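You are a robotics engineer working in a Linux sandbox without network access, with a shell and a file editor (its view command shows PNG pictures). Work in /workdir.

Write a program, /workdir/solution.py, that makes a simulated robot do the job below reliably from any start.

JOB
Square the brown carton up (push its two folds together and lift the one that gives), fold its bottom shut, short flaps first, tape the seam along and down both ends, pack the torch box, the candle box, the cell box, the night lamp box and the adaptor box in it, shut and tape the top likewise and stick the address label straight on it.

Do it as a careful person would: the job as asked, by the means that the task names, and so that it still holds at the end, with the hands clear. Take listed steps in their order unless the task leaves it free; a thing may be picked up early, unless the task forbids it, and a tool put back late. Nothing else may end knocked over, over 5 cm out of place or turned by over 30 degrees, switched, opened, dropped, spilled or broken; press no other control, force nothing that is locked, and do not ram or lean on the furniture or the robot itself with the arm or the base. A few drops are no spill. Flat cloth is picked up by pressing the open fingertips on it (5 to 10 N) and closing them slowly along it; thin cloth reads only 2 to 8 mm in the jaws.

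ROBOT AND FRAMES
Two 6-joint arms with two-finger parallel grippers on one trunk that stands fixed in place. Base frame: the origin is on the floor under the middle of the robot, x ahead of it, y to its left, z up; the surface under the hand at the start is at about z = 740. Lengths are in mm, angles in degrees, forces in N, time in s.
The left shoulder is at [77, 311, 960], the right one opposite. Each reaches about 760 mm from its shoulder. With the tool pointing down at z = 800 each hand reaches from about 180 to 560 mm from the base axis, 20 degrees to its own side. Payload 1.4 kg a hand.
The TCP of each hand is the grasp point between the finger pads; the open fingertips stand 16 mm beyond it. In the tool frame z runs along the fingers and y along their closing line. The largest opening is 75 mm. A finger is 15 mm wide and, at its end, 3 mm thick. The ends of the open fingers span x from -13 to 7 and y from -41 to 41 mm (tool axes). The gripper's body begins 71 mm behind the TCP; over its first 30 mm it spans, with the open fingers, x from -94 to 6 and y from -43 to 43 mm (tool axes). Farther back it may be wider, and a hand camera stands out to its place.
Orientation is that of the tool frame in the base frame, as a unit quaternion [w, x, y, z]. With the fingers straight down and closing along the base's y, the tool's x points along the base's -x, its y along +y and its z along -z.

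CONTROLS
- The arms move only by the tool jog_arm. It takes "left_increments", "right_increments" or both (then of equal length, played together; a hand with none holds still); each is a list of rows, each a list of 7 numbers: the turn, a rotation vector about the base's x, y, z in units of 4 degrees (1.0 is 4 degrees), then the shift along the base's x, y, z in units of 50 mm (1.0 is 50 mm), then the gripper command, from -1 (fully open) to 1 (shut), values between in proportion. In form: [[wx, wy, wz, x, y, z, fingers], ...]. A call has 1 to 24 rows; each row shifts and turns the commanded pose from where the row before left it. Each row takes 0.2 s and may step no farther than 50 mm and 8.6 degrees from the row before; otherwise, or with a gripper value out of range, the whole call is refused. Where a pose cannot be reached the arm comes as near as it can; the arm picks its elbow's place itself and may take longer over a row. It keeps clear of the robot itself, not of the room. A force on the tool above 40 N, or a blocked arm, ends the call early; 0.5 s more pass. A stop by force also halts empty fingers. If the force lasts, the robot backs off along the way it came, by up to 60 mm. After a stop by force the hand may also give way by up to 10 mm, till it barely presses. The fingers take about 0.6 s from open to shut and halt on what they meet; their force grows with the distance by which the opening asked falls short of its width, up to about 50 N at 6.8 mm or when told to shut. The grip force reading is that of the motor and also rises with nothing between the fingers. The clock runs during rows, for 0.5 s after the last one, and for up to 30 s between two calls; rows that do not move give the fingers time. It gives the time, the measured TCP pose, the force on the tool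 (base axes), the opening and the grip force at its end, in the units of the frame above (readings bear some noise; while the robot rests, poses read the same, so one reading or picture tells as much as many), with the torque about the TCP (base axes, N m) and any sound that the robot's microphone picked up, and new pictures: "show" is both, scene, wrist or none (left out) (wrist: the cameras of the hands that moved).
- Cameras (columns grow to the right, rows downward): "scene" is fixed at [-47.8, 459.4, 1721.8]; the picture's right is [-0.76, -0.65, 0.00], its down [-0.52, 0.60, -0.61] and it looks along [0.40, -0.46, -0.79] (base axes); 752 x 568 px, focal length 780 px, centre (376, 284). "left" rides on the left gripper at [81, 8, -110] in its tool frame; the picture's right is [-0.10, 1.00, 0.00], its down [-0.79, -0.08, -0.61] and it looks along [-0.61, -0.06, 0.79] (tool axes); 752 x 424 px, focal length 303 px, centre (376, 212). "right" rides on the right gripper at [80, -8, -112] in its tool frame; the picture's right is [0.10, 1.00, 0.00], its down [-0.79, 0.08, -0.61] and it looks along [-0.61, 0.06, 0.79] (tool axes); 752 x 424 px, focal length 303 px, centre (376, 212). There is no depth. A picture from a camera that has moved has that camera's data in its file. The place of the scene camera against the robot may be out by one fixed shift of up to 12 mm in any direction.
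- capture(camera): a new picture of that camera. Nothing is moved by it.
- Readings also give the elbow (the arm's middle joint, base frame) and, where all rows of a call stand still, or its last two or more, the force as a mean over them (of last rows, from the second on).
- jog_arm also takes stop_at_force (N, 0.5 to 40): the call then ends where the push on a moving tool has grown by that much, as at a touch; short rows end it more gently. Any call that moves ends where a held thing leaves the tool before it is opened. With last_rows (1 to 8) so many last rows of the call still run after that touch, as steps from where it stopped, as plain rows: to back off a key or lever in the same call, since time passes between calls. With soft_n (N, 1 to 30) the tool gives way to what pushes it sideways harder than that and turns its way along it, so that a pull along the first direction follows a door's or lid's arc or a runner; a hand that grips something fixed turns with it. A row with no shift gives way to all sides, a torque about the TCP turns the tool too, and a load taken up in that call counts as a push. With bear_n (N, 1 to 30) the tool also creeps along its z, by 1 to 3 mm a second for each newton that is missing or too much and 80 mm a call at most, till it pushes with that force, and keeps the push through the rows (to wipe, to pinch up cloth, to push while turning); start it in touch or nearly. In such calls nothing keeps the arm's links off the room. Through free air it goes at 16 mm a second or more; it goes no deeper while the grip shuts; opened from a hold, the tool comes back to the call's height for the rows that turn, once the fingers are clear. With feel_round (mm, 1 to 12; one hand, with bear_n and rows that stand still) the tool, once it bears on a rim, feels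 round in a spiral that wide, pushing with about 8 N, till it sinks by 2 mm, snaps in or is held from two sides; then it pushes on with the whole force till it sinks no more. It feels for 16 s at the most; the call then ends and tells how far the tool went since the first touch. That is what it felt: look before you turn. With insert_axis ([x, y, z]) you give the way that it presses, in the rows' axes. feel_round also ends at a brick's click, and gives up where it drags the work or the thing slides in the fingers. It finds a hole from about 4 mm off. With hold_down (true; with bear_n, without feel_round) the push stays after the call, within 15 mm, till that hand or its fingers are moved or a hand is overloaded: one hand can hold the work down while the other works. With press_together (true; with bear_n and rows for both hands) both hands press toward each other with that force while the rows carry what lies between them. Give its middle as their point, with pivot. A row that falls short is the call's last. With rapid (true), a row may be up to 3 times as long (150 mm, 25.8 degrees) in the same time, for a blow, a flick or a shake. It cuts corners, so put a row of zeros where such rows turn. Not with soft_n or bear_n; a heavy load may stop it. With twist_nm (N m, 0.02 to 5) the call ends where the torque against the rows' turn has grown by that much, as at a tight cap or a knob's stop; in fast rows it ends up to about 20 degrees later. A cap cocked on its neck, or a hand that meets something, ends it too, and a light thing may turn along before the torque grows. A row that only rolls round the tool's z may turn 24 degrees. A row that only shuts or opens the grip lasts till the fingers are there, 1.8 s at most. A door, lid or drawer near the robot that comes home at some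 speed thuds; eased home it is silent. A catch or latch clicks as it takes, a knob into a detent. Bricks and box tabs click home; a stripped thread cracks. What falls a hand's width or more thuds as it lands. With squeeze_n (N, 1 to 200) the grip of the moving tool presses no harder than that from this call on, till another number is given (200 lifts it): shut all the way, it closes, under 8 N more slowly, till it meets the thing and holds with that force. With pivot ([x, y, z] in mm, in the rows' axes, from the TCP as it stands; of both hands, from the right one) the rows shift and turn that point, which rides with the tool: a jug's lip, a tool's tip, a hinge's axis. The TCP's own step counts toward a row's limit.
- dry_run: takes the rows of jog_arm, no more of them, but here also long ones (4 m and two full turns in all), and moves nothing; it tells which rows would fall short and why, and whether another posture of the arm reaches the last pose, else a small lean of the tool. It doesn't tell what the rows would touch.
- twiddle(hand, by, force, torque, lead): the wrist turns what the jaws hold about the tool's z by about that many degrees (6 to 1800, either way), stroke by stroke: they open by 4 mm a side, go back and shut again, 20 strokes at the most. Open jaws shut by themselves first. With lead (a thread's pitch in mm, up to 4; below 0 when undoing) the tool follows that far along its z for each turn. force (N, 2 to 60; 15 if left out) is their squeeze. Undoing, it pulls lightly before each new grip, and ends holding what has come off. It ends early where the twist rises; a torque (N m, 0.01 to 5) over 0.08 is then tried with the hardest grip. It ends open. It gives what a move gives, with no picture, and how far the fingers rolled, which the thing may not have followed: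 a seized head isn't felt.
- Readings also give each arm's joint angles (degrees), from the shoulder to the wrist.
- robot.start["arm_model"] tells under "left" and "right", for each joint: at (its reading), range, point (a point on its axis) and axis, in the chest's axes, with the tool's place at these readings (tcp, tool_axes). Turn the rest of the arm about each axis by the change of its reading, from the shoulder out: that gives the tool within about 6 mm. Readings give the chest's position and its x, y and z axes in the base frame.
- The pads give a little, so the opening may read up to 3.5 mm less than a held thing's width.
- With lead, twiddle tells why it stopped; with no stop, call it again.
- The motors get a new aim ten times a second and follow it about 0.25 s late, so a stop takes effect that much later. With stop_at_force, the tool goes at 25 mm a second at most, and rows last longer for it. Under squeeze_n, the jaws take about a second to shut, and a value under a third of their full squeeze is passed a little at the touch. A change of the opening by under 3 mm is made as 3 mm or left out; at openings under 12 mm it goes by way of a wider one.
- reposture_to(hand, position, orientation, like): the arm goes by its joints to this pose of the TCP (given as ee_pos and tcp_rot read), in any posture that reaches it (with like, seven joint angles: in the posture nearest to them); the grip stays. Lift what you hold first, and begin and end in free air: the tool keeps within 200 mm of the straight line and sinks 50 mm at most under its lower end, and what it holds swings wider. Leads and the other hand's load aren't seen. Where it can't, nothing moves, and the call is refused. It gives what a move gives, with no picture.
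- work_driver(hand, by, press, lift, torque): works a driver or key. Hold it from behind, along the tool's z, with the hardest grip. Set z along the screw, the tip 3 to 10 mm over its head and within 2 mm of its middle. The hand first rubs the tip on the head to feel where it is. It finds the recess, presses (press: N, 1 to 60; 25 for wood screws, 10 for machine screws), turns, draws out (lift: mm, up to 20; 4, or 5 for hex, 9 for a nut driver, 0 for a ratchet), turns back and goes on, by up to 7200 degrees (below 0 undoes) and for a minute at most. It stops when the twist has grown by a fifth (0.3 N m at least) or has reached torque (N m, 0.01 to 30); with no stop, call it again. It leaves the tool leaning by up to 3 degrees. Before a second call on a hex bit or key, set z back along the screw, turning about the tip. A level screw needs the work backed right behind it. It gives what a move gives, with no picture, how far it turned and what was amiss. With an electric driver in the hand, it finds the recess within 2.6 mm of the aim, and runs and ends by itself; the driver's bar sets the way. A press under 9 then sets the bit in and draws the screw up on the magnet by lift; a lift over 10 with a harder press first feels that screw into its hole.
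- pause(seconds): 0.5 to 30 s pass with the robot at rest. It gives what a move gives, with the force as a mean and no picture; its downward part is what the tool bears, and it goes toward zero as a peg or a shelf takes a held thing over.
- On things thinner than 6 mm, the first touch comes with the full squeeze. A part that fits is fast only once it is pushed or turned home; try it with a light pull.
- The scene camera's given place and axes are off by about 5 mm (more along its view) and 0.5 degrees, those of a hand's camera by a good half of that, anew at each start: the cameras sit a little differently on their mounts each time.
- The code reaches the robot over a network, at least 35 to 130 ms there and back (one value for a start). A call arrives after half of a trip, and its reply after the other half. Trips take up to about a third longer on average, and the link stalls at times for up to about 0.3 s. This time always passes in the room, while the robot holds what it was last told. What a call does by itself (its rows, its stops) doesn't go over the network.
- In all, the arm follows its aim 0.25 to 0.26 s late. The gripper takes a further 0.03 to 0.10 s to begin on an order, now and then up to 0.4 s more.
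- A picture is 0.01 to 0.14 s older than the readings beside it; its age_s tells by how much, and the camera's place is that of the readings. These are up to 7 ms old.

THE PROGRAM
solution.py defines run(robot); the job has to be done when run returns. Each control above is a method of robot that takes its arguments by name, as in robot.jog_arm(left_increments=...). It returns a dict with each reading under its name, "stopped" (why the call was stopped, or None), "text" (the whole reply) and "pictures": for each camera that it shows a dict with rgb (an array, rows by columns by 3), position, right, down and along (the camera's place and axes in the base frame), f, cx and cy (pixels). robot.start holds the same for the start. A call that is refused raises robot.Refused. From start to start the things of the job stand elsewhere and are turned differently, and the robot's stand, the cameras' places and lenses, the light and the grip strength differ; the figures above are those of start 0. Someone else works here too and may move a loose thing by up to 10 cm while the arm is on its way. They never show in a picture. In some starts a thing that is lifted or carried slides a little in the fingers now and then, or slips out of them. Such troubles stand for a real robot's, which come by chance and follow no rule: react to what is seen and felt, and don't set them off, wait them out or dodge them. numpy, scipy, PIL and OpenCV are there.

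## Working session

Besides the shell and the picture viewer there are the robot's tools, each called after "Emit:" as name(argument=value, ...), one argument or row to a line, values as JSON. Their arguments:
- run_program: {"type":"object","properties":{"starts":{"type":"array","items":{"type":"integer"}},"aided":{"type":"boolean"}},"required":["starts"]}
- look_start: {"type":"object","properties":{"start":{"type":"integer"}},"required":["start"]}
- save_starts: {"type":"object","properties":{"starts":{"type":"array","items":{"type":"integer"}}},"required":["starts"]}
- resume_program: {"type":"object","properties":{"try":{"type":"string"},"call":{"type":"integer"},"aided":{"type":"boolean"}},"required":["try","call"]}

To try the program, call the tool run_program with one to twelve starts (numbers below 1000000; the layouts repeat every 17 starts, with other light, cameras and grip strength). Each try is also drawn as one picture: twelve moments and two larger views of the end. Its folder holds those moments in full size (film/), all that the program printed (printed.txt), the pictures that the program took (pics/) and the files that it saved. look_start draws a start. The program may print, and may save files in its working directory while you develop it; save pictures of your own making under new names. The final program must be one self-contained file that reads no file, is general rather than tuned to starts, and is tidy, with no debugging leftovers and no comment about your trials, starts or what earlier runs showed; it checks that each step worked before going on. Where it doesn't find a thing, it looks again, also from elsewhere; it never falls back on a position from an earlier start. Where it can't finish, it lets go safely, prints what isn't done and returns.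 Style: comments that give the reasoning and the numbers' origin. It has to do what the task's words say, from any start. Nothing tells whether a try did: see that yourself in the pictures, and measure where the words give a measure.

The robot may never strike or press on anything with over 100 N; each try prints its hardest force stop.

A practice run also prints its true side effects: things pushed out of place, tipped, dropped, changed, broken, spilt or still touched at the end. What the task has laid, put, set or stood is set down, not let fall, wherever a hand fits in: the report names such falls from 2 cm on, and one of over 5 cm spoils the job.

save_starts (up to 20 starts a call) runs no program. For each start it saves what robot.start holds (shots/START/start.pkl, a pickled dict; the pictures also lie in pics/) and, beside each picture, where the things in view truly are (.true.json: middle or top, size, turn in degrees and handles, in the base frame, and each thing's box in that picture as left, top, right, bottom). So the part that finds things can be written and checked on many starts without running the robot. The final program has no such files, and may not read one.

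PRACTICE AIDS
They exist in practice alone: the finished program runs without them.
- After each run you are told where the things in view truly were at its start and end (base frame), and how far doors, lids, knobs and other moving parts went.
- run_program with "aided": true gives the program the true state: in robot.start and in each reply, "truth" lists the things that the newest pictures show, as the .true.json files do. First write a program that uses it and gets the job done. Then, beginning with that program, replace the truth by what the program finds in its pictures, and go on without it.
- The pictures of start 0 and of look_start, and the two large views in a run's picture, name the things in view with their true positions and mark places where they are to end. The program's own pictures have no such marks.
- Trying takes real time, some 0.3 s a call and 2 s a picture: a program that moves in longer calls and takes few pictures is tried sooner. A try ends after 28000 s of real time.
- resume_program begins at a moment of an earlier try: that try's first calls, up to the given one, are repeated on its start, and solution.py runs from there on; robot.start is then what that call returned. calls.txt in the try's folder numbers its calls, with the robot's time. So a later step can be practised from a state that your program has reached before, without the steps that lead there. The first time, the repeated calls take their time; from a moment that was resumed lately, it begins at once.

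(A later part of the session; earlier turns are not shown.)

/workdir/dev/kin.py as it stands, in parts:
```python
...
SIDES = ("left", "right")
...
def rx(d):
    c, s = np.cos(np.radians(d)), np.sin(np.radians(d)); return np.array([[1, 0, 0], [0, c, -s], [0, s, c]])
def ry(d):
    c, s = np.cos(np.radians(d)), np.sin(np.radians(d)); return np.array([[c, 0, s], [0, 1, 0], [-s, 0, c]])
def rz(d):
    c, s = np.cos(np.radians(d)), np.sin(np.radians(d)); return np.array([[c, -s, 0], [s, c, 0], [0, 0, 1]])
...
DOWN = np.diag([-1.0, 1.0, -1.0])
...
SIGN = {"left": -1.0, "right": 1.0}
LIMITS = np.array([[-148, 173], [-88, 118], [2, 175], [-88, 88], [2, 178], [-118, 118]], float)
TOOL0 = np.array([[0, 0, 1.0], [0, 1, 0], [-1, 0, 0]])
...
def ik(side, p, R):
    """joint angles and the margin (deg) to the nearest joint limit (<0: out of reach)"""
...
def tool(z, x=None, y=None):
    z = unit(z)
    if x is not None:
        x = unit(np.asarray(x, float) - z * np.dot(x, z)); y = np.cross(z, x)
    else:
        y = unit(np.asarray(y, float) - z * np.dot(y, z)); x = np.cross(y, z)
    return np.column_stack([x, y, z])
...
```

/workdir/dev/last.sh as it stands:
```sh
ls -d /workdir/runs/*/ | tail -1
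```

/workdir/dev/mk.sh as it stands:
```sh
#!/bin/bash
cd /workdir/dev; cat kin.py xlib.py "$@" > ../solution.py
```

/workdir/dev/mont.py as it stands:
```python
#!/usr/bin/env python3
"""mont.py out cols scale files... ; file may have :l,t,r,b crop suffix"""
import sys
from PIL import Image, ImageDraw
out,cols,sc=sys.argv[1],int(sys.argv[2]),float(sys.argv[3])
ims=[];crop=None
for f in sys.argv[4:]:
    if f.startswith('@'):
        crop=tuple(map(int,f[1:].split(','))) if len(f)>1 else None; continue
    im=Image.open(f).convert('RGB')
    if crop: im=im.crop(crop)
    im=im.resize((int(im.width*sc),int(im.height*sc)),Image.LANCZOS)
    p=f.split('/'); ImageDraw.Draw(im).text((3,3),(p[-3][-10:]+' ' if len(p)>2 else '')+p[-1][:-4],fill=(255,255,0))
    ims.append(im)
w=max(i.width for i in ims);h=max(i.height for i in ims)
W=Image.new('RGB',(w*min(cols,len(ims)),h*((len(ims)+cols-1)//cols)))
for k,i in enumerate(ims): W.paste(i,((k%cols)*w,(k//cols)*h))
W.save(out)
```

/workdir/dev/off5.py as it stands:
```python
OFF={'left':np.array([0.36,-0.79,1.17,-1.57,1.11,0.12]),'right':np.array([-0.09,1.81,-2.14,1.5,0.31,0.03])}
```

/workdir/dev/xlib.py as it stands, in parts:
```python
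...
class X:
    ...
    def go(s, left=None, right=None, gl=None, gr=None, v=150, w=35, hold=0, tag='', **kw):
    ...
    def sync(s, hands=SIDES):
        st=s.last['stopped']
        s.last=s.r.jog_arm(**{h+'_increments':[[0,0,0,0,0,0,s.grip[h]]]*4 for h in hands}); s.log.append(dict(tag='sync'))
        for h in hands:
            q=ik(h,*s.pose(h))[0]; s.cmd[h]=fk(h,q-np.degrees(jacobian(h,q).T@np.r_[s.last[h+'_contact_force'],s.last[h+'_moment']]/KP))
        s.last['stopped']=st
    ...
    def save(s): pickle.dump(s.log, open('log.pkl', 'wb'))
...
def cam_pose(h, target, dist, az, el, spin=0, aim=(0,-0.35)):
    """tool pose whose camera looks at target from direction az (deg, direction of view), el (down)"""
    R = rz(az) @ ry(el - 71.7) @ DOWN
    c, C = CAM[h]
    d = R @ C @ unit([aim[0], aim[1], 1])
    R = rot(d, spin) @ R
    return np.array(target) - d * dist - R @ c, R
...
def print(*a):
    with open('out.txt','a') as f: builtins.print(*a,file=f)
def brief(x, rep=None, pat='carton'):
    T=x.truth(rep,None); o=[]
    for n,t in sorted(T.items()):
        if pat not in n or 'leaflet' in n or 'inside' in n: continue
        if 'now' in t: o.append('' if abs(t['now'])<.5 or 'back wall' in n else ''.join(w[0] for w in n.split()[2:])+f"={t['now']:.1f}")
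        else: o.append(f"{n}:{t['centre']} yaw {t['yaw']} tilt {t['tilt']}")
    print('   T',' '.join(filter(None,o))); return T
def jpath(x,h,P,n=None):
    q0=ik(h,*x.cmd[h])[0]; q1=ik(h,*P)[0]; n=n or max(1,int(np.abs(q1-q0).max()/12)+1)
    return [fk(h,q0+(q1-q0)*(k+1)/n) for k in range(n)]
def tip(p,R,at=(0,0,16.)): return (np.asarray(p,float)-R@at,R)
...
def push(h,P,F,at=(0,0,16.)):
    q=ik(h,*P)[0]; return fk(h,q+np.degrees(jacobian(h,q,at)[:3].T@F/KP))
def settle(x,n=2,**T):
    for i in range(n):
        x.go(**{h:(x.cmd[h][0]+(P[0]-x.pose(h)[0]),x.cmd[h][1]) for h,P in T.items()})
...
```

View /tmp/m.png

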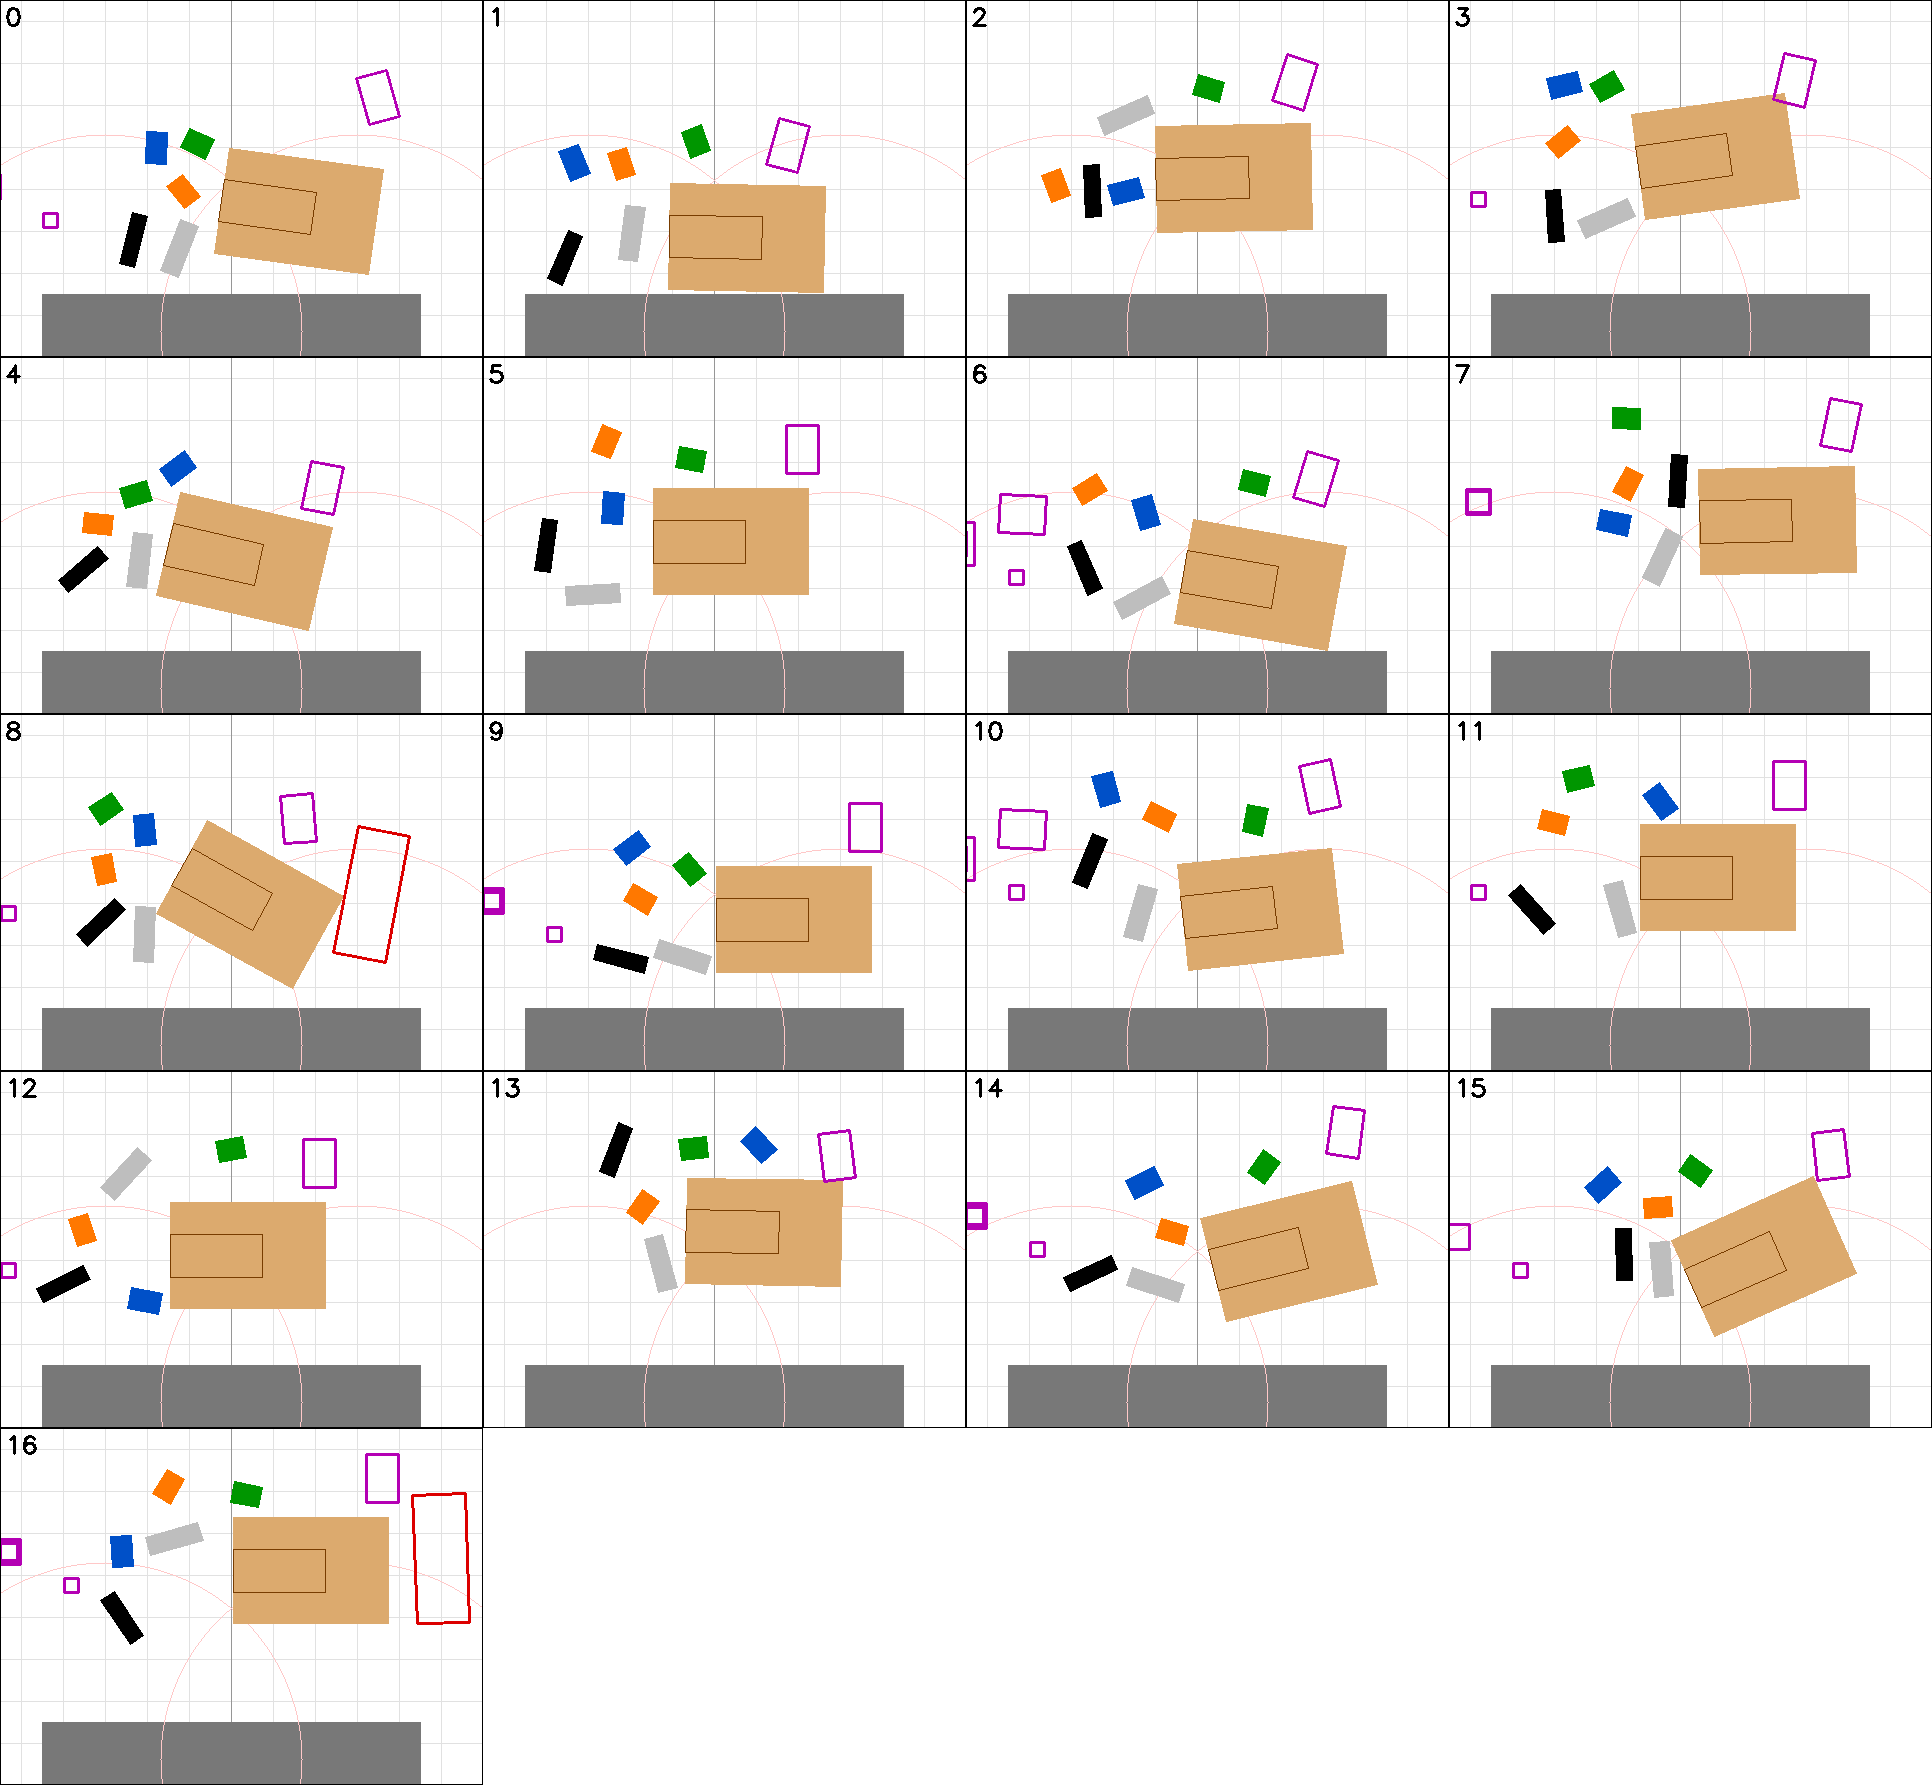

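```bash
cd /workdir; sed -i 's/\[2, 175\]/[20, 175]/' dev/kin.py; cat > dev/tapesearch.py <<'E'
import sys;sys.path.insert(0,'/workdir/dev')
from kin import *
ROLLER=np.array([234,-39,0.])
def gunpose(roller,az,phi,gp,gR):
    G=rz(az)@ry(phi)@rx(90); return np.asarray(roller,float)+G@(gp-ROLLER),G@gR
def score(h,c,az,tau,top,gx=25,rev=False):
    gR=ry(-tau)@DOWN@(rz(180) if rev else np.eye(3));gp=np.array([gx,0,0.]);d=rz(az)[:,0];m=99
    for s,z,phis in((125,-40,(75,85,95)),(110,12,(60,70,80)),(-125,-40,(25,35,40)),(-135,-40,(60,))):
        m=min(m,max(ik(h,*gunpose(np.r_[c,top]+d*s+[0,0,z],az,phi,gp,gR))[1] for phi in phis))
    return m
if __name__=='__main__':
  for h in SIDES[::-1]:
   for tau in(0,25,45):
    for top in(846,918):
      print(h,'tau',tau,'top',top)
      for x in(500,450,400,350,300):
        o=[]
        for y in(100,0,-100,-200):
            ok=[az for az in range(-180,180,10) if score(h,[x,y],az,tau,top)>6]
            o.append(f'{ok[0]}..{ok[-1]}({len(ok)})'.ljust(16) if ok else '-'.ljust(16))
        print('  x',x,*o)
E
python3 dev/tapesearch.py
```

```text
right tau 0 top 846
  x 500 -                -                -                -               
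  x 450 -                -                -                -               
  x 400 -                -                -                -               
  x 350 -                -                -                -               
  x 300 -                -                -                -               
right tau 0 top 918
  x 500 -                -                -                -               
  x 450 -                -                -                -               
  x 400 -                -                -                -               
  x 350 -                -                -                -               
  x 300 -                -                -                -               
right tau 25 top 846
  x 500 -                -                -                -               
  x 450 -                -                -                -               
  x 400 -                -                10..10(1)        -               
  x 350 -                -                -                -               
  x 300 -                30..30(1)        -                -               
right tau 25 top 918
  x 500 -                -                -                -               
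  x 450 -                -                0..0(1)          -10..-10(1)     
  x 400 -                -                -                -               
  x 350 -                20..20(1)        -                -               
  x 300 -                30..30(1)        -                -               
right tau 45 top 846
  x 500 -                -                -                -               
  x 450 -                -                -                0..0(1)         
  x 400 -                -                10..10(1)        -10..0(2)       
  x 350 -                30..30(1)        20..20(1)        -               
  x 300 -                30..40(2)        -                -               
right tau 45 top 918
  x 500 -                -                -                -               
  x 450 -                -                -                -10..-10(1)     
  x 400 -                -                -                -               
  x 350 -                -                -                -               
  x 300 -                30..30(1)        -                -               
left tau 0 top 846
  x 500 -                -                -                -               
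  x 450 -                -                -                -               
  x 400 -                -                -                -               
  x 350 -                -                -                -               
  x 300 -                -                -                -               
left tau 0 top 918
  x 500 -                -                -                -               
  x 450 -                -                -                -               
  x 400 -                -                -                -               
  x 350 -                -                -                -               
  x 300 -                -                -                -               
left tau 25 top 846
  x 500 -                -                -                -               
  x 450 -                -                -                -               
  x 400 -50..-50(1)      -                -                -               
  x 350 -                -                -                -               
  x 300 -                -70..-70(1)      -                -               
left tau 25 top 918
  x 500 -                -                -                -               
  x 450 -                -                -                -               
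  x 400 -60..-60(1)      -                -                -               
  x 350 -                -70..-70(1)      -                -               
  x 300 -                -                -                -               
left tau 45 top 846
  x 500 -                -                -                -               
  x 450 -                -                -                -               
  x 400 -50..-50(1)      -                -                -               
  x 350 -60..-60(1)      -60..-60(1)      -                -               
  x 300 -                -70..-70(1)      -                -               
left tau 45 top 918
  x 500 -                -                -                -               
  x 450 -                -                -                -               
  x 400 -                -                -                -               
  x 350 -                -                -                -               
  x 300 -                -                -                -               
```

```bash
cd /workdir; cat dev/e5.py; cat runs/009_start5/out.txt; cat runs/009_start5/calls.txt | cut -c1-100; cat dev/e6.py
```

```text
def run(robot):
    x = X(robot)
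    T=brief(x)
    c=np.array(T['brown carton']['centre']); c[2]=740; A=rz(T['brown carton']['yaw']+90)
    W=lambda a,b,z: c+A@[a,b,z]
    RL=A@ry(-20)@rz(-90)@DOWN
    RR=A@rx(35)@DOWN
    x.go(right=tip(W(-30,-274,50),RR),gr=0,gl=0)
    x.go(left=[tip(W(-60,-10,100),RL),tip(W(-137,-10,30),RL),tip(W(-137,-10,5),RL)],tag='a')
    settle(x,left=tip(W(-137,-10,7),RL))
    x.go(left=(x.cmd['left'][0]+A@[20,0,0],RL),v=20,tag='b',show='both'); brief(x)
    x.go(left=(x.cmd['left'][0]+A@[0,0,-25],RL),v=30,tag='c',show='both'); brief(x)
    x.go(right=[tip(W(-30,-274,-4),RR),tip(W(-30,-248,-4),RR)],v=50,tag='d')
    for z in (15,30,45,60):
        x.go(right=tip(W(-30,-248+z*z/300,z),RR),left=x.cmd['left'],v=30,tag='e',show='both'); brief(x)
   T brown carton:[410.0, 35.0, 742.0] yaw -90.0 tilt 0 lw=2.0
#2 a l p 270,23,764 e 2,-2,4 0,0,0 F -1,1,1 w 0.0 
#5 b l p 284,27,761 e -2,-1,2 0,0,0 F -2,3,2 w 0.0 
   T brown carton:[410.0, 35.0, 742.0] yaw -90.0 tilt 0 lw=2.0
#6 c l p 285,26,758 e -1,-2,25 1,-2,0 F -7,3,16 w 0.0 
   T brown carton:[413.0, 34.0, 742.0] yaw -90.0 tilt 0 lw=2.0
#7 d r p 384,-234,756 e 4,-12,7 -1,-1,-1 F 1,-9,6 w 0.0 
#8 e l p 286,27,758 e 0,-1,25 1,-2,0 F -6,2,15 w 0.0 
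#8 e r p 384,-234,761 e 4,-12,-7 -2,-1,0 F 3,-4,-2 w 0.0 
   T brown carton:[413.0, 35.0, 742.0] yaw -90.0 tilt 0 lw=3.3 rw=3.3
#9 e l p 286,27,758 e 0,-1,25 1,-2,0 F -7,4,16 w 0.0 
#9 e r p 385,-232,774 e 5,-13,-9 -3,-2,0 F 2,-3,-2 w 0.0 
   T brown carton:[413.0, 35.0, 742.0] yaw -90.0 tilt 0 lw=8.1 rw=8.1
#10 e l p 286,27,758 e 0,-1,25 1,-2,0 F -6,3,15 w 0.0 
#10 e r p 385,-229,788 e 5,-14,-10 -3,-2,0 F 2,-4,-3 w 0.0 
   T brown carton:[414.0, 36.0, 743.0] yaw -90.0 tilt 1 lw=13.3 rw=13.3
#11 e l p 286,27,758 e 0,-1,25 1,-2,0 F -7,3,15 w 0.0 
#11 e r p 384,-226,802 e 4,-15,-11 -3,-2,0 F 1,-3,-3 w 0.0 
   T brown carton:[414.0, 36.0, 745.0] yaw -90.0 tilt 1 lw=17.9 rw=17.9
1 2.4 s jog_arm
2 6.8 s jog_arm
3 7.6 s jog_arm
4 8.4 s jog_arm
5 10.1 s jog_arm
6 11.7 s jog_arm
7 14.1 s jog_arm
8 15.5 s jog_arm
9 16.7 s jog_arm
10 17.9 s jog_arm
11 19.1 s jog_arm
def run(robot):
    x = X(robot); x.sync()
    c=np.array([414,35,740.]); A=rz(0)
    W=lambda a,b,z: c+A@[a,b,z]
    RR=A@rx(35)@DOWN
    arc=lambda t,r,a=0:W(a,-110-r*np.cos(np.radians(t)),r*np.sin(np.radians(t)))
    x.go(right=tip(arc(35,138,-30),RR),v=30,tag='35',show='scene'); brief(x)
    x.go(right=[tip(arc(20,150,-30),RR),tip(arc(0,152,-30),RR),tip(arc(1,168,0),RR)],v=50,show='scene'); brief(x)
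    RL=A@rx(-35)@DOWN
    x.go(left=[(x.cmd['left'][0]+[-15,0,50],x.cmd['left'][1]),(x.cmd['left'][0]+[0,0,150],x.cmd['left'][1]),tip(W(0,122,100),RL),tip(W(0,122,-8),RL),tip(W(0,105,-10),RL)],show='scene'); T=brief(x)
    x.go(right=tip(arc(0,138),RR),v=30,tag='0',show='scene'); brief(x)
    for t in (20,40,60,80,100):
        x.go(right=[tip(arc(t-10,130),RR),tip(arc(t,130),RR)],left=x.cmd['left'],v=50,tag=str(t),show='scene'); brief(x)
    x.go(right=[tip(arc(t,145),RR) for t in (80,60,40,20)],v=80,show='scene'); brief(x)
```

```bash
cd /workdir; cat > dev/e9.py <<'E'
def run(robot):
    x = X(robot)
    T=brief(x)
    c=np.array(T['brown carton']['centre']); c[2]=740; A=rz(T['brown carton']['yaw']+90)
    W=lambda a,b,z: c+A@[a,b,z]
    RL=A@ry(-25)@rz(-90)@DOWN
    RR=A@rx(35)@DOWN;lo=np.array([-3,-18,16.])
    x.go(right=tip(W(0,-274,50),RR,lo),gr=36,gl=0)
    x.go(left=[tip(W(-60,20,100),RL),tip(W(-137,20,30),RL),tip(W(-137,20,5),RL)],tag='a')
    settle(x,left=tip(W(-137,20,7),RL))
    x.go(left=(x.cmd['left'][0]+A@[20,0,0],RL),v=20,tag='b')
    x.go(left=(x.cmd['left'][0]+A@[0,0,-25],RL),v=30,tag='c')
    x.go(right=[tip(W(0,-274,-2),RR,lo),tip(W(0,-246,-2),RR,lo)],v=50,tag='d')
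    def arc(t,Ft=3,Fr=6,out=0):
        r=np.array([0,-np.cos(np.radians(t)),np.sin(np.radians(t))]);tg=np.array([0,r[2],-r[1]])
        p=np.array([0,-110,3.5])+(150+out)*r+[0,21/np.tan(np.radians(max(t,55))),-21+3.5];p[2]=max(p[2],0)
        return push('right',tip(W(*p),RR,lo),A@(Ft*tg-Fr*r),lo)
    for t in (15,30,45,60,75,90):
        x.go(right=[arc(t-7),arc(t)],v=40,tag=str(t),show='scene'); brief(x)
    x.go(left=[(x.cmd['left'][0]+[-15,0,50],RL),(x.cmd['left'][0]+[-15,120,100],RL)],show='scene'); brief(x)
    x.go(left=jpath(x,'left',cam_pose('left',W(-50,0,75),330,-50,35)),show='both'); brief(x)
    for t in (105,120,135):
        x.go(right=[arc(t-7),arc(t)],v=40,tag=str(t),show='scene'); brief(x)
    x.go(right=[arc(t,0,0,10) for t in (120,105,90,75,60)],v=60,show='scene'); brief(x)
    x.go(right=arc(60,0,0,60),left=x.cmd['left'],hold=15,show='both'); brief(x)
    x.save()
E
dev/mk.sh off5.py e9.py
```

```text
(no output)
```

Emit:
run_program(
  starts=[5],
  aided=true,
)

```text
start 5: the program ran to its end; ended at 41 s after 20 calls; force stops 0; side effects: none; picture: runs/013_start5/film.png
truly, at the start (base frame, mm): brown carton middle [410.0, 35.0, 742.0], turned -90.0 degrees; torch box middle [402.0, 399.0, 759.0], turned -8.0 degrees; brown carton inside top [365.0, 35.0, 818.0], turned -90.0 degrees; candle box middle [284.0, 288.0, 755.0], turned 93.0 degrees; cell box middle [648.0, 256.0, 752.0], turned -21.0 degrees; night lamp box middle [490.0, 240.0, 760.0], turned -4.0 degrees; adaptor box middle [606.0, 55.0, 760.0], turned -100.0 degrees; address label middle [630.0, -210.0, 815.0], turned -90.0 degrees; brown carton back bottom flap middle [321.0, -115.0, 751.0], turned to 0.0 degrees (shut 90.0, open 0.0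); brown carton front bottom flap middle [321.0, 35.0, 742.0], turned to 0.0 degrees (shut 90.0, open 0.0); brown carton left bottom flap middle [325.0, 70.0, 748.0], turned to 0.0 degrees (shut 90.0, open 0.0); brown carton back wall middle [410.0, -115.0, 751.0], turned to 178.0 degrees (shut 90.0, open 0.0); brown carton left wall middle [410.0, 70.0, 748.0], turned to 2.0 degrees (shut 90.0, open 0.0); brown carton back top flap middle [499.0, -115.0, 751.0], turned to 0.0 degrees (shut 90.0, open 0.0); brown carton front top flap middle [499.0, 35.0, 742.0], turned to 0.0 degrees (shut 90.0, open 0.0); brown carton left top flap middle [495.0, 70.0, 748.0], turned to 0.0 degrees (shut 90.0, open 0.0)
truly, at the end (base frame, mm): brown carton middle [419.0, 42.0, 742.0], turned -88.0 degrees; torch box middle [402.0, 399.0, 759.0], turned -8.0 degrees; brown carton inside top [374.0, 41.0, 818.0], turned -88.0 degrees; candle box middle [284.0, 288.0, 755.0], turned 93.0 degrees; cell box middle [648.0, 256.0, 752.0], turned -21.0 degrees; night lamp box middle [490.0, 240.0, 760.0], turned -4.0 degrees; adaptor box middle [606.0, 55.0, 760.0], turned -100.0 degrees; address label middle [630.0, -210.0, 815.0], turned -90.0 degrees; brown carton right wall middle [423.0, -93.0, 814.0], turned to 71.8 degrees (shut 90.0, open 0.0); brown carton right bottom flap middle [338.0, -95.0, 814.0], turned to 0.6 degrees (shut 90.0, open 0.0); brown carton back wall middle [420.0, -4.0, 888.0], turned to 108.2 degrees (shut 90.0, open 0.0); brown carton left bottom flap middle [331.0, 128.0, 816.0], turned to -0.3 degrees (shut 90.0, open 0.0); brown carton right top flap middle [508.0, -90.0, 814.0], turned to 0.0 degrees (shut 90.0, open 0.0); brown carton back bottom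 flap middle [332.0, -7.0, 888.0], turned to 0.0 degrees (shut 90.0, open 0.0); brown carton back top flap middle [509.0, -1.0, 888.0], turned to -0.0 degrees (shut 90.0, open 0.0); brown carton left wall middle [416.0, 131.0, 816.0], turned to 71.8 degrees (shut 90.0, open 0.0)
truly, parts that move: brown carton back bottom flap turns from 90 (shut) to 0 (open) degrees: 0 at the start, 0 to 0 on the way, 0 at the end; brown carton front bottom flap turns from 90 (shut) to 0 (open) degrees: 0 at the start, 0 to 1.7 on the way, 0.1 at the end; brown carton left bottom flap turns from 90 (shut) to 0 (open) degrees: 0 at the start, -0.3 to 0 on the way, -0.3 at the end; brown carton back wall turns from 90 (shut) to 0 (open) degrees: 178 at the start, 45 to 178 on the way, 108.2 at the end; brown carton left wall turns from 90 (shut) to 0 (open) degrees: 2 at the start, 2 to 99.8 on the way, 71.8 at the end; brown carton back top flap turns from 90 (shut) to 0 (open) degrees: 0 at the start, 0 to 0 on the way, -0 at the end; brown carton front top flap turns from 90 (shut) to 0 (open) degrees: 0 at the start, 0 to 0 on the way, 0 at the end; brown carton left top flap turns from 90 (shut) to 0 (open) degrees: 0 at the start, 0 to 0 on the way, 0 at the end
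```

```bash
cd /workdir; D=$(dev/last.sh); cat $D/out.txt; python3 dev/mont.py /tmp/m.png 4 0.6 $(ls $D/pics/*_scene.png | tail -12|sed -n '1p;3p;5p;8p;10p;12p') $(ls $D/pics/*_left.png | tail -2)
```

```text
   T brown carton:[410.0, 35.0, 742.0] yaw -90.0 tilt 0 lw=2.0
#2 a l p 268,54,763 e 2,-1,4 -1,0,0 F 0,0,1 w 0.0 
#5 b l p 283,59,761 e -2,2,2 0,0,0 F -2,1,2 w 0.0 
#6 c l p 288,57,757 e 3,0,24 2,-3,0 F -6,1,16 w 0.0 
#7 d r p 412,-218,767 e 5,-12,5 -1,-1,-1 F 0,-6,4 w 36.1 
#8 15 r p 421,-205,786 e 17,-32,-17 -7,-4,-1 F 3,-8,-2 w 36.7 
   T brown carton:[422.0, 44.0, 743.0] yaw -89.0 tilt 1 fbf=0.7 lw=8.1
#9 30 r p 425,-191,821 e 21,-31,-14 -6,-5,-1 F 3,-9,-1 w 36.7 
   T brown carton:[423.0, 48.0, 743.0] yaw -88.0 tilt 2 fbf=1.7 lw=21.8 rbf=0.6
#10 45 r p 427,-170,854 e 23,-30,-6 -5,-5,-2 F 2,-9,2 w 36.4 
   T brown carton:[423.0, 50.0, 743.0] yaw -87.0 tilt 1 fbf=1.0 lw=36.6 rbf=0.6
#11 60 r p 428,-142,882 e 24,-25,4 -3,-5,-2 F 3,-9,6 w 36.3 
   T brown carton:[423.0, 51.0, 742.0] yaw -87.0 tilt 0 lw=51.8 rbf=0.6
#12 75 r p 427,-107,903 e 23,-14,17 0,-5,-2 F 3,-6,8 w 36.0 
   T brown carton:[423.0, 51.0, 742.0] yaw -87.0 tilt 0 lw=67.8 rbf=0.6
#13 90 r p 425,-65,914 e 22,3,30 4,-6,-1 F -2,-4,8 w 35.8 
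   T brown carton:[423.0, 51.0, 742.0] yaw -87.0 tilt 0 lw=85.3 rbf=0.6
   T brown carton:[423.0, 51.0, 742.0] yaw -87.0 tilt 0 lw=85.4 rbf=0.6
   T brown carton:[423.0, 51.0, 742.0] yaw -87.0 tilt 0 lw=85.5 rbf=0.6 rw=85.5
#16 105 r p 422,-28,912 e 21,15,40 7,-6,0 F 0,-2,8 w 35.5 
   T brown carton:[423.0, 51.0, 742.0] yaw -87.0 tilt 0 lw=99.8 rbf=0.6 rw=99.8
#17 120 r p 421,6,901 e 21,28,49 10,-6,0 F 0,1,9 w 35.4 
   T brown carton:[423.0, 51.0, 742.0] yaw -87.0 tilt 0 rbf=0.6 rw=114.2
#18 135 r p 409,10,852 e 11,18,28 5,-3,0 F 0,0,6 w 36.1 
   T brown carton:[421.0, 29.0, 742.0] yaw -86.0 tilt 0 rbf=0.6 rw=135.0
   T brown carton:[419.0, 42.0, 742.0] yaw -88.0 tilt 0 lw=71.9 rbf=0.6 rw=71.9
   T brown carton:[419.0, 42.0, 742.0] yaw -88.0 tilt 0 lw=71.8 rbf=0.6 rw=71.8
```

View /tmp/m.png

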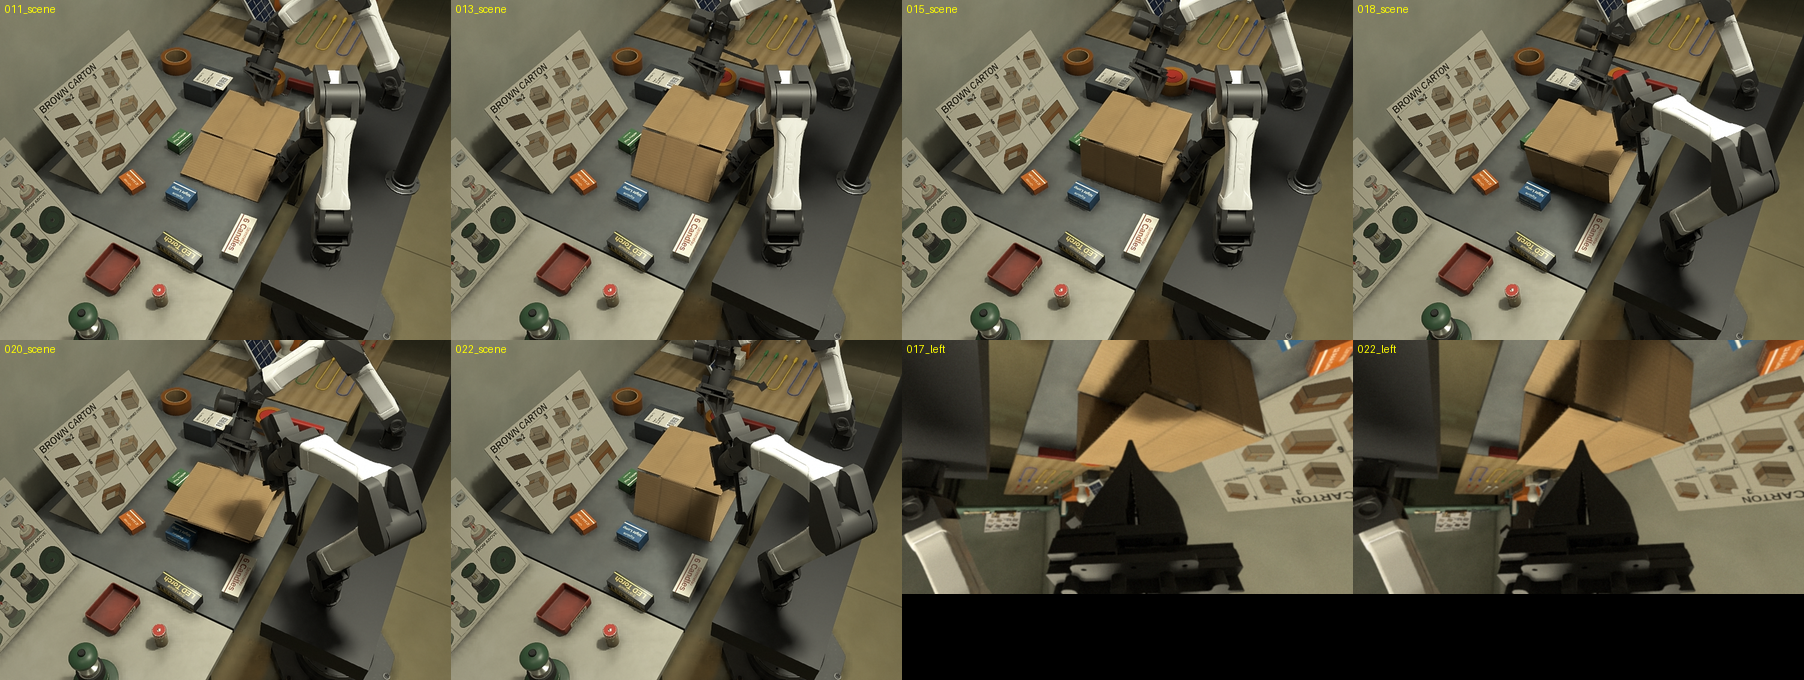

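```bash
cd /workdir
cat > dev/e10.py <<'E'
def run(robot):
    x = X(robot);x.grip['right']=1-2*36/75;x.sync()
    c=np.array([421,29,740.]); A=rz(4)
    W=lambda a,b,z: c+A@[a,b,z]
    RR=A@rx(35)@DOWN;lo=np.array([-3,-18,16.])
    def arc(t,Ft=3,Fr=6,out=0):
        r=np.array([0,-np.cos(np.radians(t)),np.sin(np.radians(t))]);tg=np.array([0,r[2],-r[1]])
        p=np.array([0,-110,3.5])+(150+out)*r+[0,21/np.tan(np.radians(max(t,55))),-21+3.5];p[2]=max(p[2],0)
        return push('right',tip(W(*p),RR,lo),A@(Ft*tg-Fr*r),lo)
    p,R=x.cmd['right']
    x.go(right=(p+[0,0,-43],R),v=40,tag='155',show='scene'); brief(x)
    x.go(right=[(p+[0,0,30],R),(p+[0,-60,100],R),(p+[0,-160,140],R)],v=60,hold=3,show='scene'); T=brief(x)
    c=np.array(T['brown carton']['centre']); c[2]=740; A=rz(T['brown carton']['yaw']+90)
    th=np.radians(T['brown carton right wall']['now'])
    al=40;R0=rz(al)@tool([1,0,0],y=[0,0,1]);R0=max((R0,R0@rz(180)),key=lambda R:ik('right',[400,-150,980],rz(15)@np.array([[0,1,0],[0,0,-1],[-1,0,0]])@R)[1])
    g=np.array([-115,-150*np.cos(th),150*np.sin(th)+4])
    x.go(right=jpath(x,'right',(W(-160,-40,230),A@ry(20)@R0)),gr=60)
    x.go(right=[(W(-160,-40,165),A@ry(20)@R0),(W(*g),A@ry(20)@R0)],tag='at',show='scene');brief(x)
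    x.go(right=(W(*g)+[8,0,25],A@ry(15)@R0),gr=0,v=30,hold=3,tag='pinch',show='scene');brief(x)
    F=rz(15)@np.array([[0,1,0],[0,0,-1],[-1,0,0]]);o=np.array([400,-80,740+126.])+F@(g-[0,0,77])
    x.go(right=(W(*g)+[30,0,130],A@ry(25)@R0),left=cam_pose('left',[400,-80,900],330,-70,35),show='scene');brief(x)
    x.go(right=jpath(x,'right',(o+[0,0,70],F@R0)),left=x.cmd['left'],show='both',tag='air');brief(x)
    x.go(right=(o+[0,0,0],F@R0),left=x.cmd['left'],v=40,show='both',tag='down');brief(x)
    x.go(gr=40,hold=3);x.go(right=(o+[0,0,70],F@R0),left=x.cmd['left'],show='both');brief(x)
    x.save()
E
dev/mk.sh off5.py e10.py; tail -5 runs/013_start5/calls.txt
```

```text
16 29.6 s jog_arm
17 31.0 s jog_arm
18 32.6 s jog_arm
19 36.8 s jog_arm
20 40.7 s jog_arm
```

Emit:
resume_program(
  try="013_start5",
  call=18,
  aided=true,
)

```text
start 5: the program crashed; ended at 42 s after 4 calls; force stops 0; side effects: none; picture: runs/014_start5/film.png
truly, at the start (base frame, mm): brown carton middle [410.0, 35.0, 742.0], turned -90.0 degrees; torch box middle [402.0, 399.0, 759.0], turned -8.0 degrees; brown carton inside top [365.0, 35.0, 818.0], turned -90.0 degrees; candle box middle [284.0, 288.0, 755.0], turned 93.0 degrees; cell box middle [648.0, 256.0, 752.0], turned -21.0 degrees; night lamp box middle [490.0, 240.0, 760.0], turned -4.0 degrees; adaptor box middle [606.0, 55.0, 760.0], turned -100.0 degrees; address label middle [630.0, -210.0, 815.0], turned -90.0 degrees; brown carton back bottom flap middle [321.0, -115.0, 751.0], turned to 0.0 degrees (shut 90.0, open 0.0); brown carton front bottom flap middle [321.0, 35.0, 742.0], turned to 0.0 degrees (shut 90.0, open 0.0); brown carton left bottom flap middle [325.0, 70.0, 748.0],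 turned to 0.0 degrees (shut 90.0, open 0.0); brown carton back wall middle [410.0, -115.0, 751.0], turned to 178.0 degrees (shut 90.0, open 0.0); brown carton left wall middle [410.0, 70.0, 748.0], turned to 2.0 degrees (shut 90.0, open 0.0); brown carton back top flap middle [499.0, -115.0, 751.0], turned to 0.0 degrees (shut 90.0, open 0.0); brown carton front top flap middle [499.0, 35.0, 742.0], turned to 0.0 degrees (shut 90.0, open 0.0); brown carton left top flap middle [495.0, 70.0, 748.0], turned to 0.0 degrees (shut 90.0, open 0.0)
truly, at the end (base frame, mm): brown carton middle [410.0, 17.0, 742.0], turned -89.0 degrees; torch box middle [402.0, 399.0, 759.0], turned -8.0 degrees; brown carton inside top [365.0, 16.0, 818.0], turned -89.0 degrees; candle box middle [284.0, 288.0, 755.0], turned 93.0 degrees; cell box middle [648.0, 256.0, 752.0], turned -21.0 degrees; night lamp box middle [490.0, 240.0, 760.0], turned -4.0 degrees; adaptor box middle [606.0, 55.0, 760.0], turned -100.0 degrees; address label middle [630.0, -210.0, 815.0], turned -90.0 degrees; brown carton back bottom flap middle [321.0, 11.0, 895.0], turned to 0.0 degrees (shut 90.0, open 0.0); brown carton left bottom flap middle [322.0, 125.0, 819.0], turned to -0.3 degrees (shut 90.0, open 0.0); brown carton right wall middle [413.0, -96.0, 819.0], turned to 88.6 degrees (shut 90.0, open 0.0); brown carton right bottom flap middle [328.0, -98.0, 818.0], turned to 0.6 degrees (shut 90.0, open 0.0); brown carton right top flap middle [498.0, -94.0, 818.0], turned to 0.0 degrees (shut 90.0, open 0.0); brown carton back wall middle [410.0, 14.0, 895.0], turned to 91.4 degrees (shut 90.0, open 0.0); brown carton left wall middle [407.0, 127.0, 819.0], turned to 88.6 degrees (shut 90.0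, open 0.0); brown carton back top flap middle [499.0, 16.0, 895.0], turned to -0.0 degrees (shut 90.0, open 0.0)
truly, parts that move: brown carton back bottom flap turns from 90 (shut) to 0 (open) degrees: 0 at the start, 0 to 0 on the way, 0 at the end; brown carton front bottom flap turns from 90 (shut) to 0 (open) degrees: 0 at the start, 0 to 1.7 on the way, 0.1 at the end; brown carton left bottom flap turns from 90 (shut) to 0 (open) degrees: 0 at the start, -0.3 to 0 on the way, -0.3 at the end; brown carton back wall turns from 90 (shut) to 0 (open) degrees: 178 at the start, 45 to 178 on the way, 91.4 at the end; brown carton left wall turns from 90 (shut) to 0 (open) degrees: 2 at the start, 2 to 114.2 on the way, 88.6 at the end; brown carton back top flap turns from 90 (shut) to 0 (open) degrees: 0 at the start, 0 to 0 on the way, -0 at the end; brown carton front top flap turns from 90 (shut) to 0 (open) degrees: 0 at the start, 0 to 0 on the way, 0 at the end; brown carton left top flap turns from 90 (shut) to 0 (open) degrees: 0 at the start, 0 to 0 on the way, -0 at the end
Traceback (most recent call last):
  File "solution.py", line 189, in run
    th=np.radians(T['brown carton right wall']['now'])
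                  ~^^^^^^^^^^^^^^^^^^^^^^^^^^^
KeyError: 'brown carton right wall'
```

```bash
cd /workdir; D=$(dev/last.sh); cat $D/out.txt; python3 dev/mont.py /tmp/m.png 4 0.6 $(ls $D/pics/*_scene.png | tail -8|sed -n '1p;2p;4p;5p;6p;8p') $(ls $D/pics/*_left.png | tail -3|sed -n '1p;3p')
```

```text
#2 155 r p 408,10,849 e 9,19,65 9,-1,0 F -1,-6,20 w 35.4 
   T brown carton:[421.0, 29.0, 742.0] yaw -86.0 tilt 0 rbf=0.6 rw=135.0
   T brown carton:[410.0, 17.0, 742.0] yaw -89.0 tilt 0 lw=88.6ls: cannot access '/workdir/runs/014_start5//pics/*_left.png': No such file or directory
```

View /tmp/m.png

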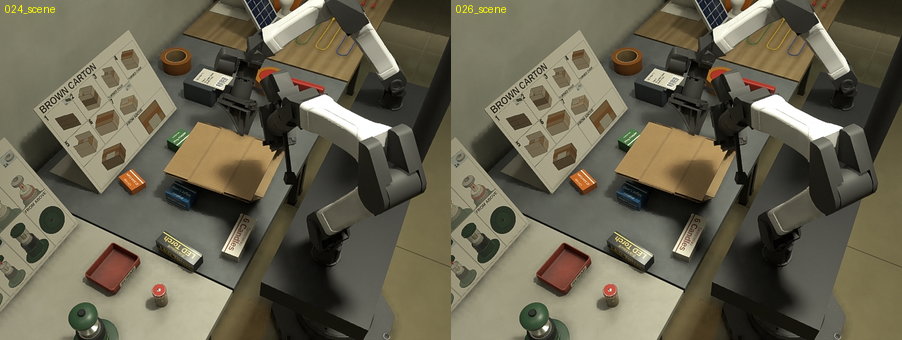

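```bash
cd /workdir
python3 - <<'E'
s=open('dev/e10.py').read()
a=s.index("    p,R=x.cmd['right']");b=s.index("    al=40")
s=s[:a]+"    c=np.array([410,17,740.]);A=rz(1);th=np.radians(88.6)\n"+s[b:]
open('dev/e11.py','w').write(s)
E
dev/mk.sh off5.py e11.py; tail -3 runs/014_start5/calls.txt
```

```text
20 35.7 s jog_arm
21 41.1 s jog_arm
22 42.3 s jog_arm
```

Emit:
resume_program(
  try="014_start5",
  call=22,
  aided=true,
)

```text
start 5: the program ran to its end; ended at 64 s after 9 calls; force stops 0; side effects: none; picture: runs/015_start5/film.png
truly, at the start (base frame, mm): brown carton middle [410.0, 35.0, 742.0], turned -90.0 degrees; torch box middle [402.0, 399.0, 759.0], turned -8.0 degrees; brown carton inside top [365.0, 35.0, 818.0], turned -90.0 degrees; candle box middle [284.0, 288.0, 755.0], turned 93.0 degrees; cell box middle [648.0, 256.0, 752.0], turned -21.0 degrees; night lamp box middle [490.0, 240.0, 760.0], turned -4.0 degrees; adaptor box middle [606.0, 55.0, 760.0], turned -100.0 degrees; address label middle [630.0, -210.0, 815.0], turned -90.0 degrees; brown carton back bottom flap middle [321.0, -115.0, 751.0], turned to 0.0 degrees (shut 90.0, open 0.0); brown carton front bottom flap middle [321.0, 35.0, 742.0], turned to 0.0 degrees (shut 90.0, open 0.0); brown carton left bottom flap middle [325.0, 70.0, 748.0], turned to 0.0 degrees (shut 90.0, open 0.0); brown carton back wall middle [410.0, -115.0, 751.0], turned to 178.0 degrees (shut 90.0, open 0.0); brown carton left wall middle [410.0, 70.0, 748.0], turned to 2.0 degrees (shut 90.0, open 0.0); brown carton back top flap middle [499.0, -115.0, 751.0], turned to 0.0 degrees (shut 90.0, open 0.0); brown carton front top flap middle [499.0, 35.0, 742.0],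 turned to 0.0 degrees (shut 90.0, open 0.0); brown carton left top flap middle [495.0, 70.0, 748.0], turned to 0.0 degrees (shut 90.0, open 0.0)
truly, at the end (base frame, mm): brown carton middle [396.0, -6.0, 866.0], turned -165.0 degrees; torch box middle [402.0, 399.0, 759.0], turned -8.0 degrees; brown carton inside top [416.0, -81.0, 911.0], turned -165.0 degrees; candle box middle [284.0, 288.0, 755.0], turned 93.0 degrees; cell box middle [648.0, 256.0, 752.0], turned -21.0 degrees; night lamp box middle [490.0, 240.0, 760.0], turned -4.0 degrees; adaptor box middle [606.0, 55.0, 760.0], turned -100.0 degrees; address label middle [630.0, -210.0, 815.0], turned -90.0 degrees; brown carton back bottom flap middle [419.0, -159.0, 955.0], turned to -0.1 degrees (shut 90.0, open 0.0); brown carton front bottom flap middle [397.0, -7.0, 955.0], turned to 1.1 degrees (shut 90.0, open 0.0); brown carton right bottom flap middle [300.0, -111.0, 951.0], turned to 0.5 degrees (shut 90.0, open 0.0); brown carton left bottom flap middle [516.0, -54.0, 951.0], turned to -0.3 degrees (shut 90.0, open 0.0); brown carton back wall middle [419.0, -159.0, 866.0], turned to 97.0 degrees (shut 90.0, open 0.0); brown carton right wall middle [299.0, -112.0, 866.0], turned to 83.0 degrees (shut 90.0, open 0.0); brown carton left wall middle [516.0, -54.0, 866.0], turned to 83.0 degrees (shut 90.0, open 0.0); brown carton front top flap middle [397.0, -7.0, 778.0], turned to 1.4 degrees (shut 90.0, open 0.0)
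truly, parts that move: brown carton back bottom flap turns from 90 (shut) to 0 (open) degrees: 0 at the start, -7.1 to 0.1 on the way, -0.1 at the end; brown carton front bottom flap turns from 90 (shut) to 0 (open) degrees: 0 at the start, 0 to 1.3 on the way, 1.1 at the end; brown carton left bottom flap turns from 90 (shut) to 0 (open) degrees: 0 at the start, -0.3 to 0 on the way, -0.3 at the end; brown carton back wall turns from 90 (shut) to 0 (open) degrees: 178 at the start, 45 to 178 on the way, 97 at the end; brown carton left wall turns from 90 (shut) to 0 (open) degrees: 2 at the start, 2 to 135 on the way, 83 at the end; brown carton back top flap turns from 90 (shut) to 0 (open) degrees: 0 at the start, 0 to 0.1 on the way, 0.1 at the end; brown carton front top flap turns from 90 (shut) to 0 (open) degrees: 0 at the start, 0 to 1.4 on the way, 1.4 at the end; brown carton left top flap turns from 90 (shut) to 0 (open) degrees: 0 at the start, 0 to 0 on the way, -0 at the end
```

```bash
cd /workdir; D=$(dev/last.sh); cat $D/out.txt; python3 dev/mont.py /tmp/m.png 4 0.6 $(ls $D/pics/*_scene.png | tail -6) $(ls $D/pics/*_left.png | tail -3|sed -n '1p;3p')
```

```text
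#3 at r p 297,6,897 e 2,-5,3 0,0,1 F -2,-2,2 w 60.1 
   T brown carton:[400.0, 14.0, 742.0] yaw -93.0 tilt 0 fbf=1.3 lw=88.6 rbf=0.6 rw=88.6
#4 pinch r p 307,10,923 e 4,-2,4 1,0,1 F -1,1,-2 w 2.7 
   T brown carton:[393.0, 19.0, 752.0] yaw -94.0 tilt 6 bbf=-7.1 fbf=1.1 lw=87.0 rbf=0.6 rw=87.0
   T brown carton:[351.0, 14.0, 823.0] yaw -93.0 tilt 25 fbf=1.1 lw=86.1 rbf=0.6 rw=86.1
#6 air l p 348,52,1048 e -6,1,-1 0,1,0 F -3,1,-1 w 0.0 
#6 air r p 415,-160,1048 e -1,-4,-3 -1,0,0 F -4,-2,-4 w 2.6 
   T brown carton:[392.0, -10.0, 929.0] yaw -164.0 tilt 86 bbf=-2.5 fbf=1.1 ftf=1.4 lw=83.1 rbf=0.6 rw=83.1
#7 down l p 348,52,1048 e -6,1,-1 0,1,0 F -2,1,-1 w 0.0 
#7 down r p 420,-157,986 e 4,-1,5 -1,-1,0 F 1,-1,1 w 2.6 
   T brown carton:[398.0, -4.0, 874.0] yaw -165.0 tilt 89 fbf=1.1 lw=83.5 rbf=0.6 rw=83.5
   T brown carton:[396.0, -6.0, 866.0] yaw -165.0 tilt 90 fbf=1.1 ftf=1.4 lw=83.0 rbf=0.5 rw=83.0
```

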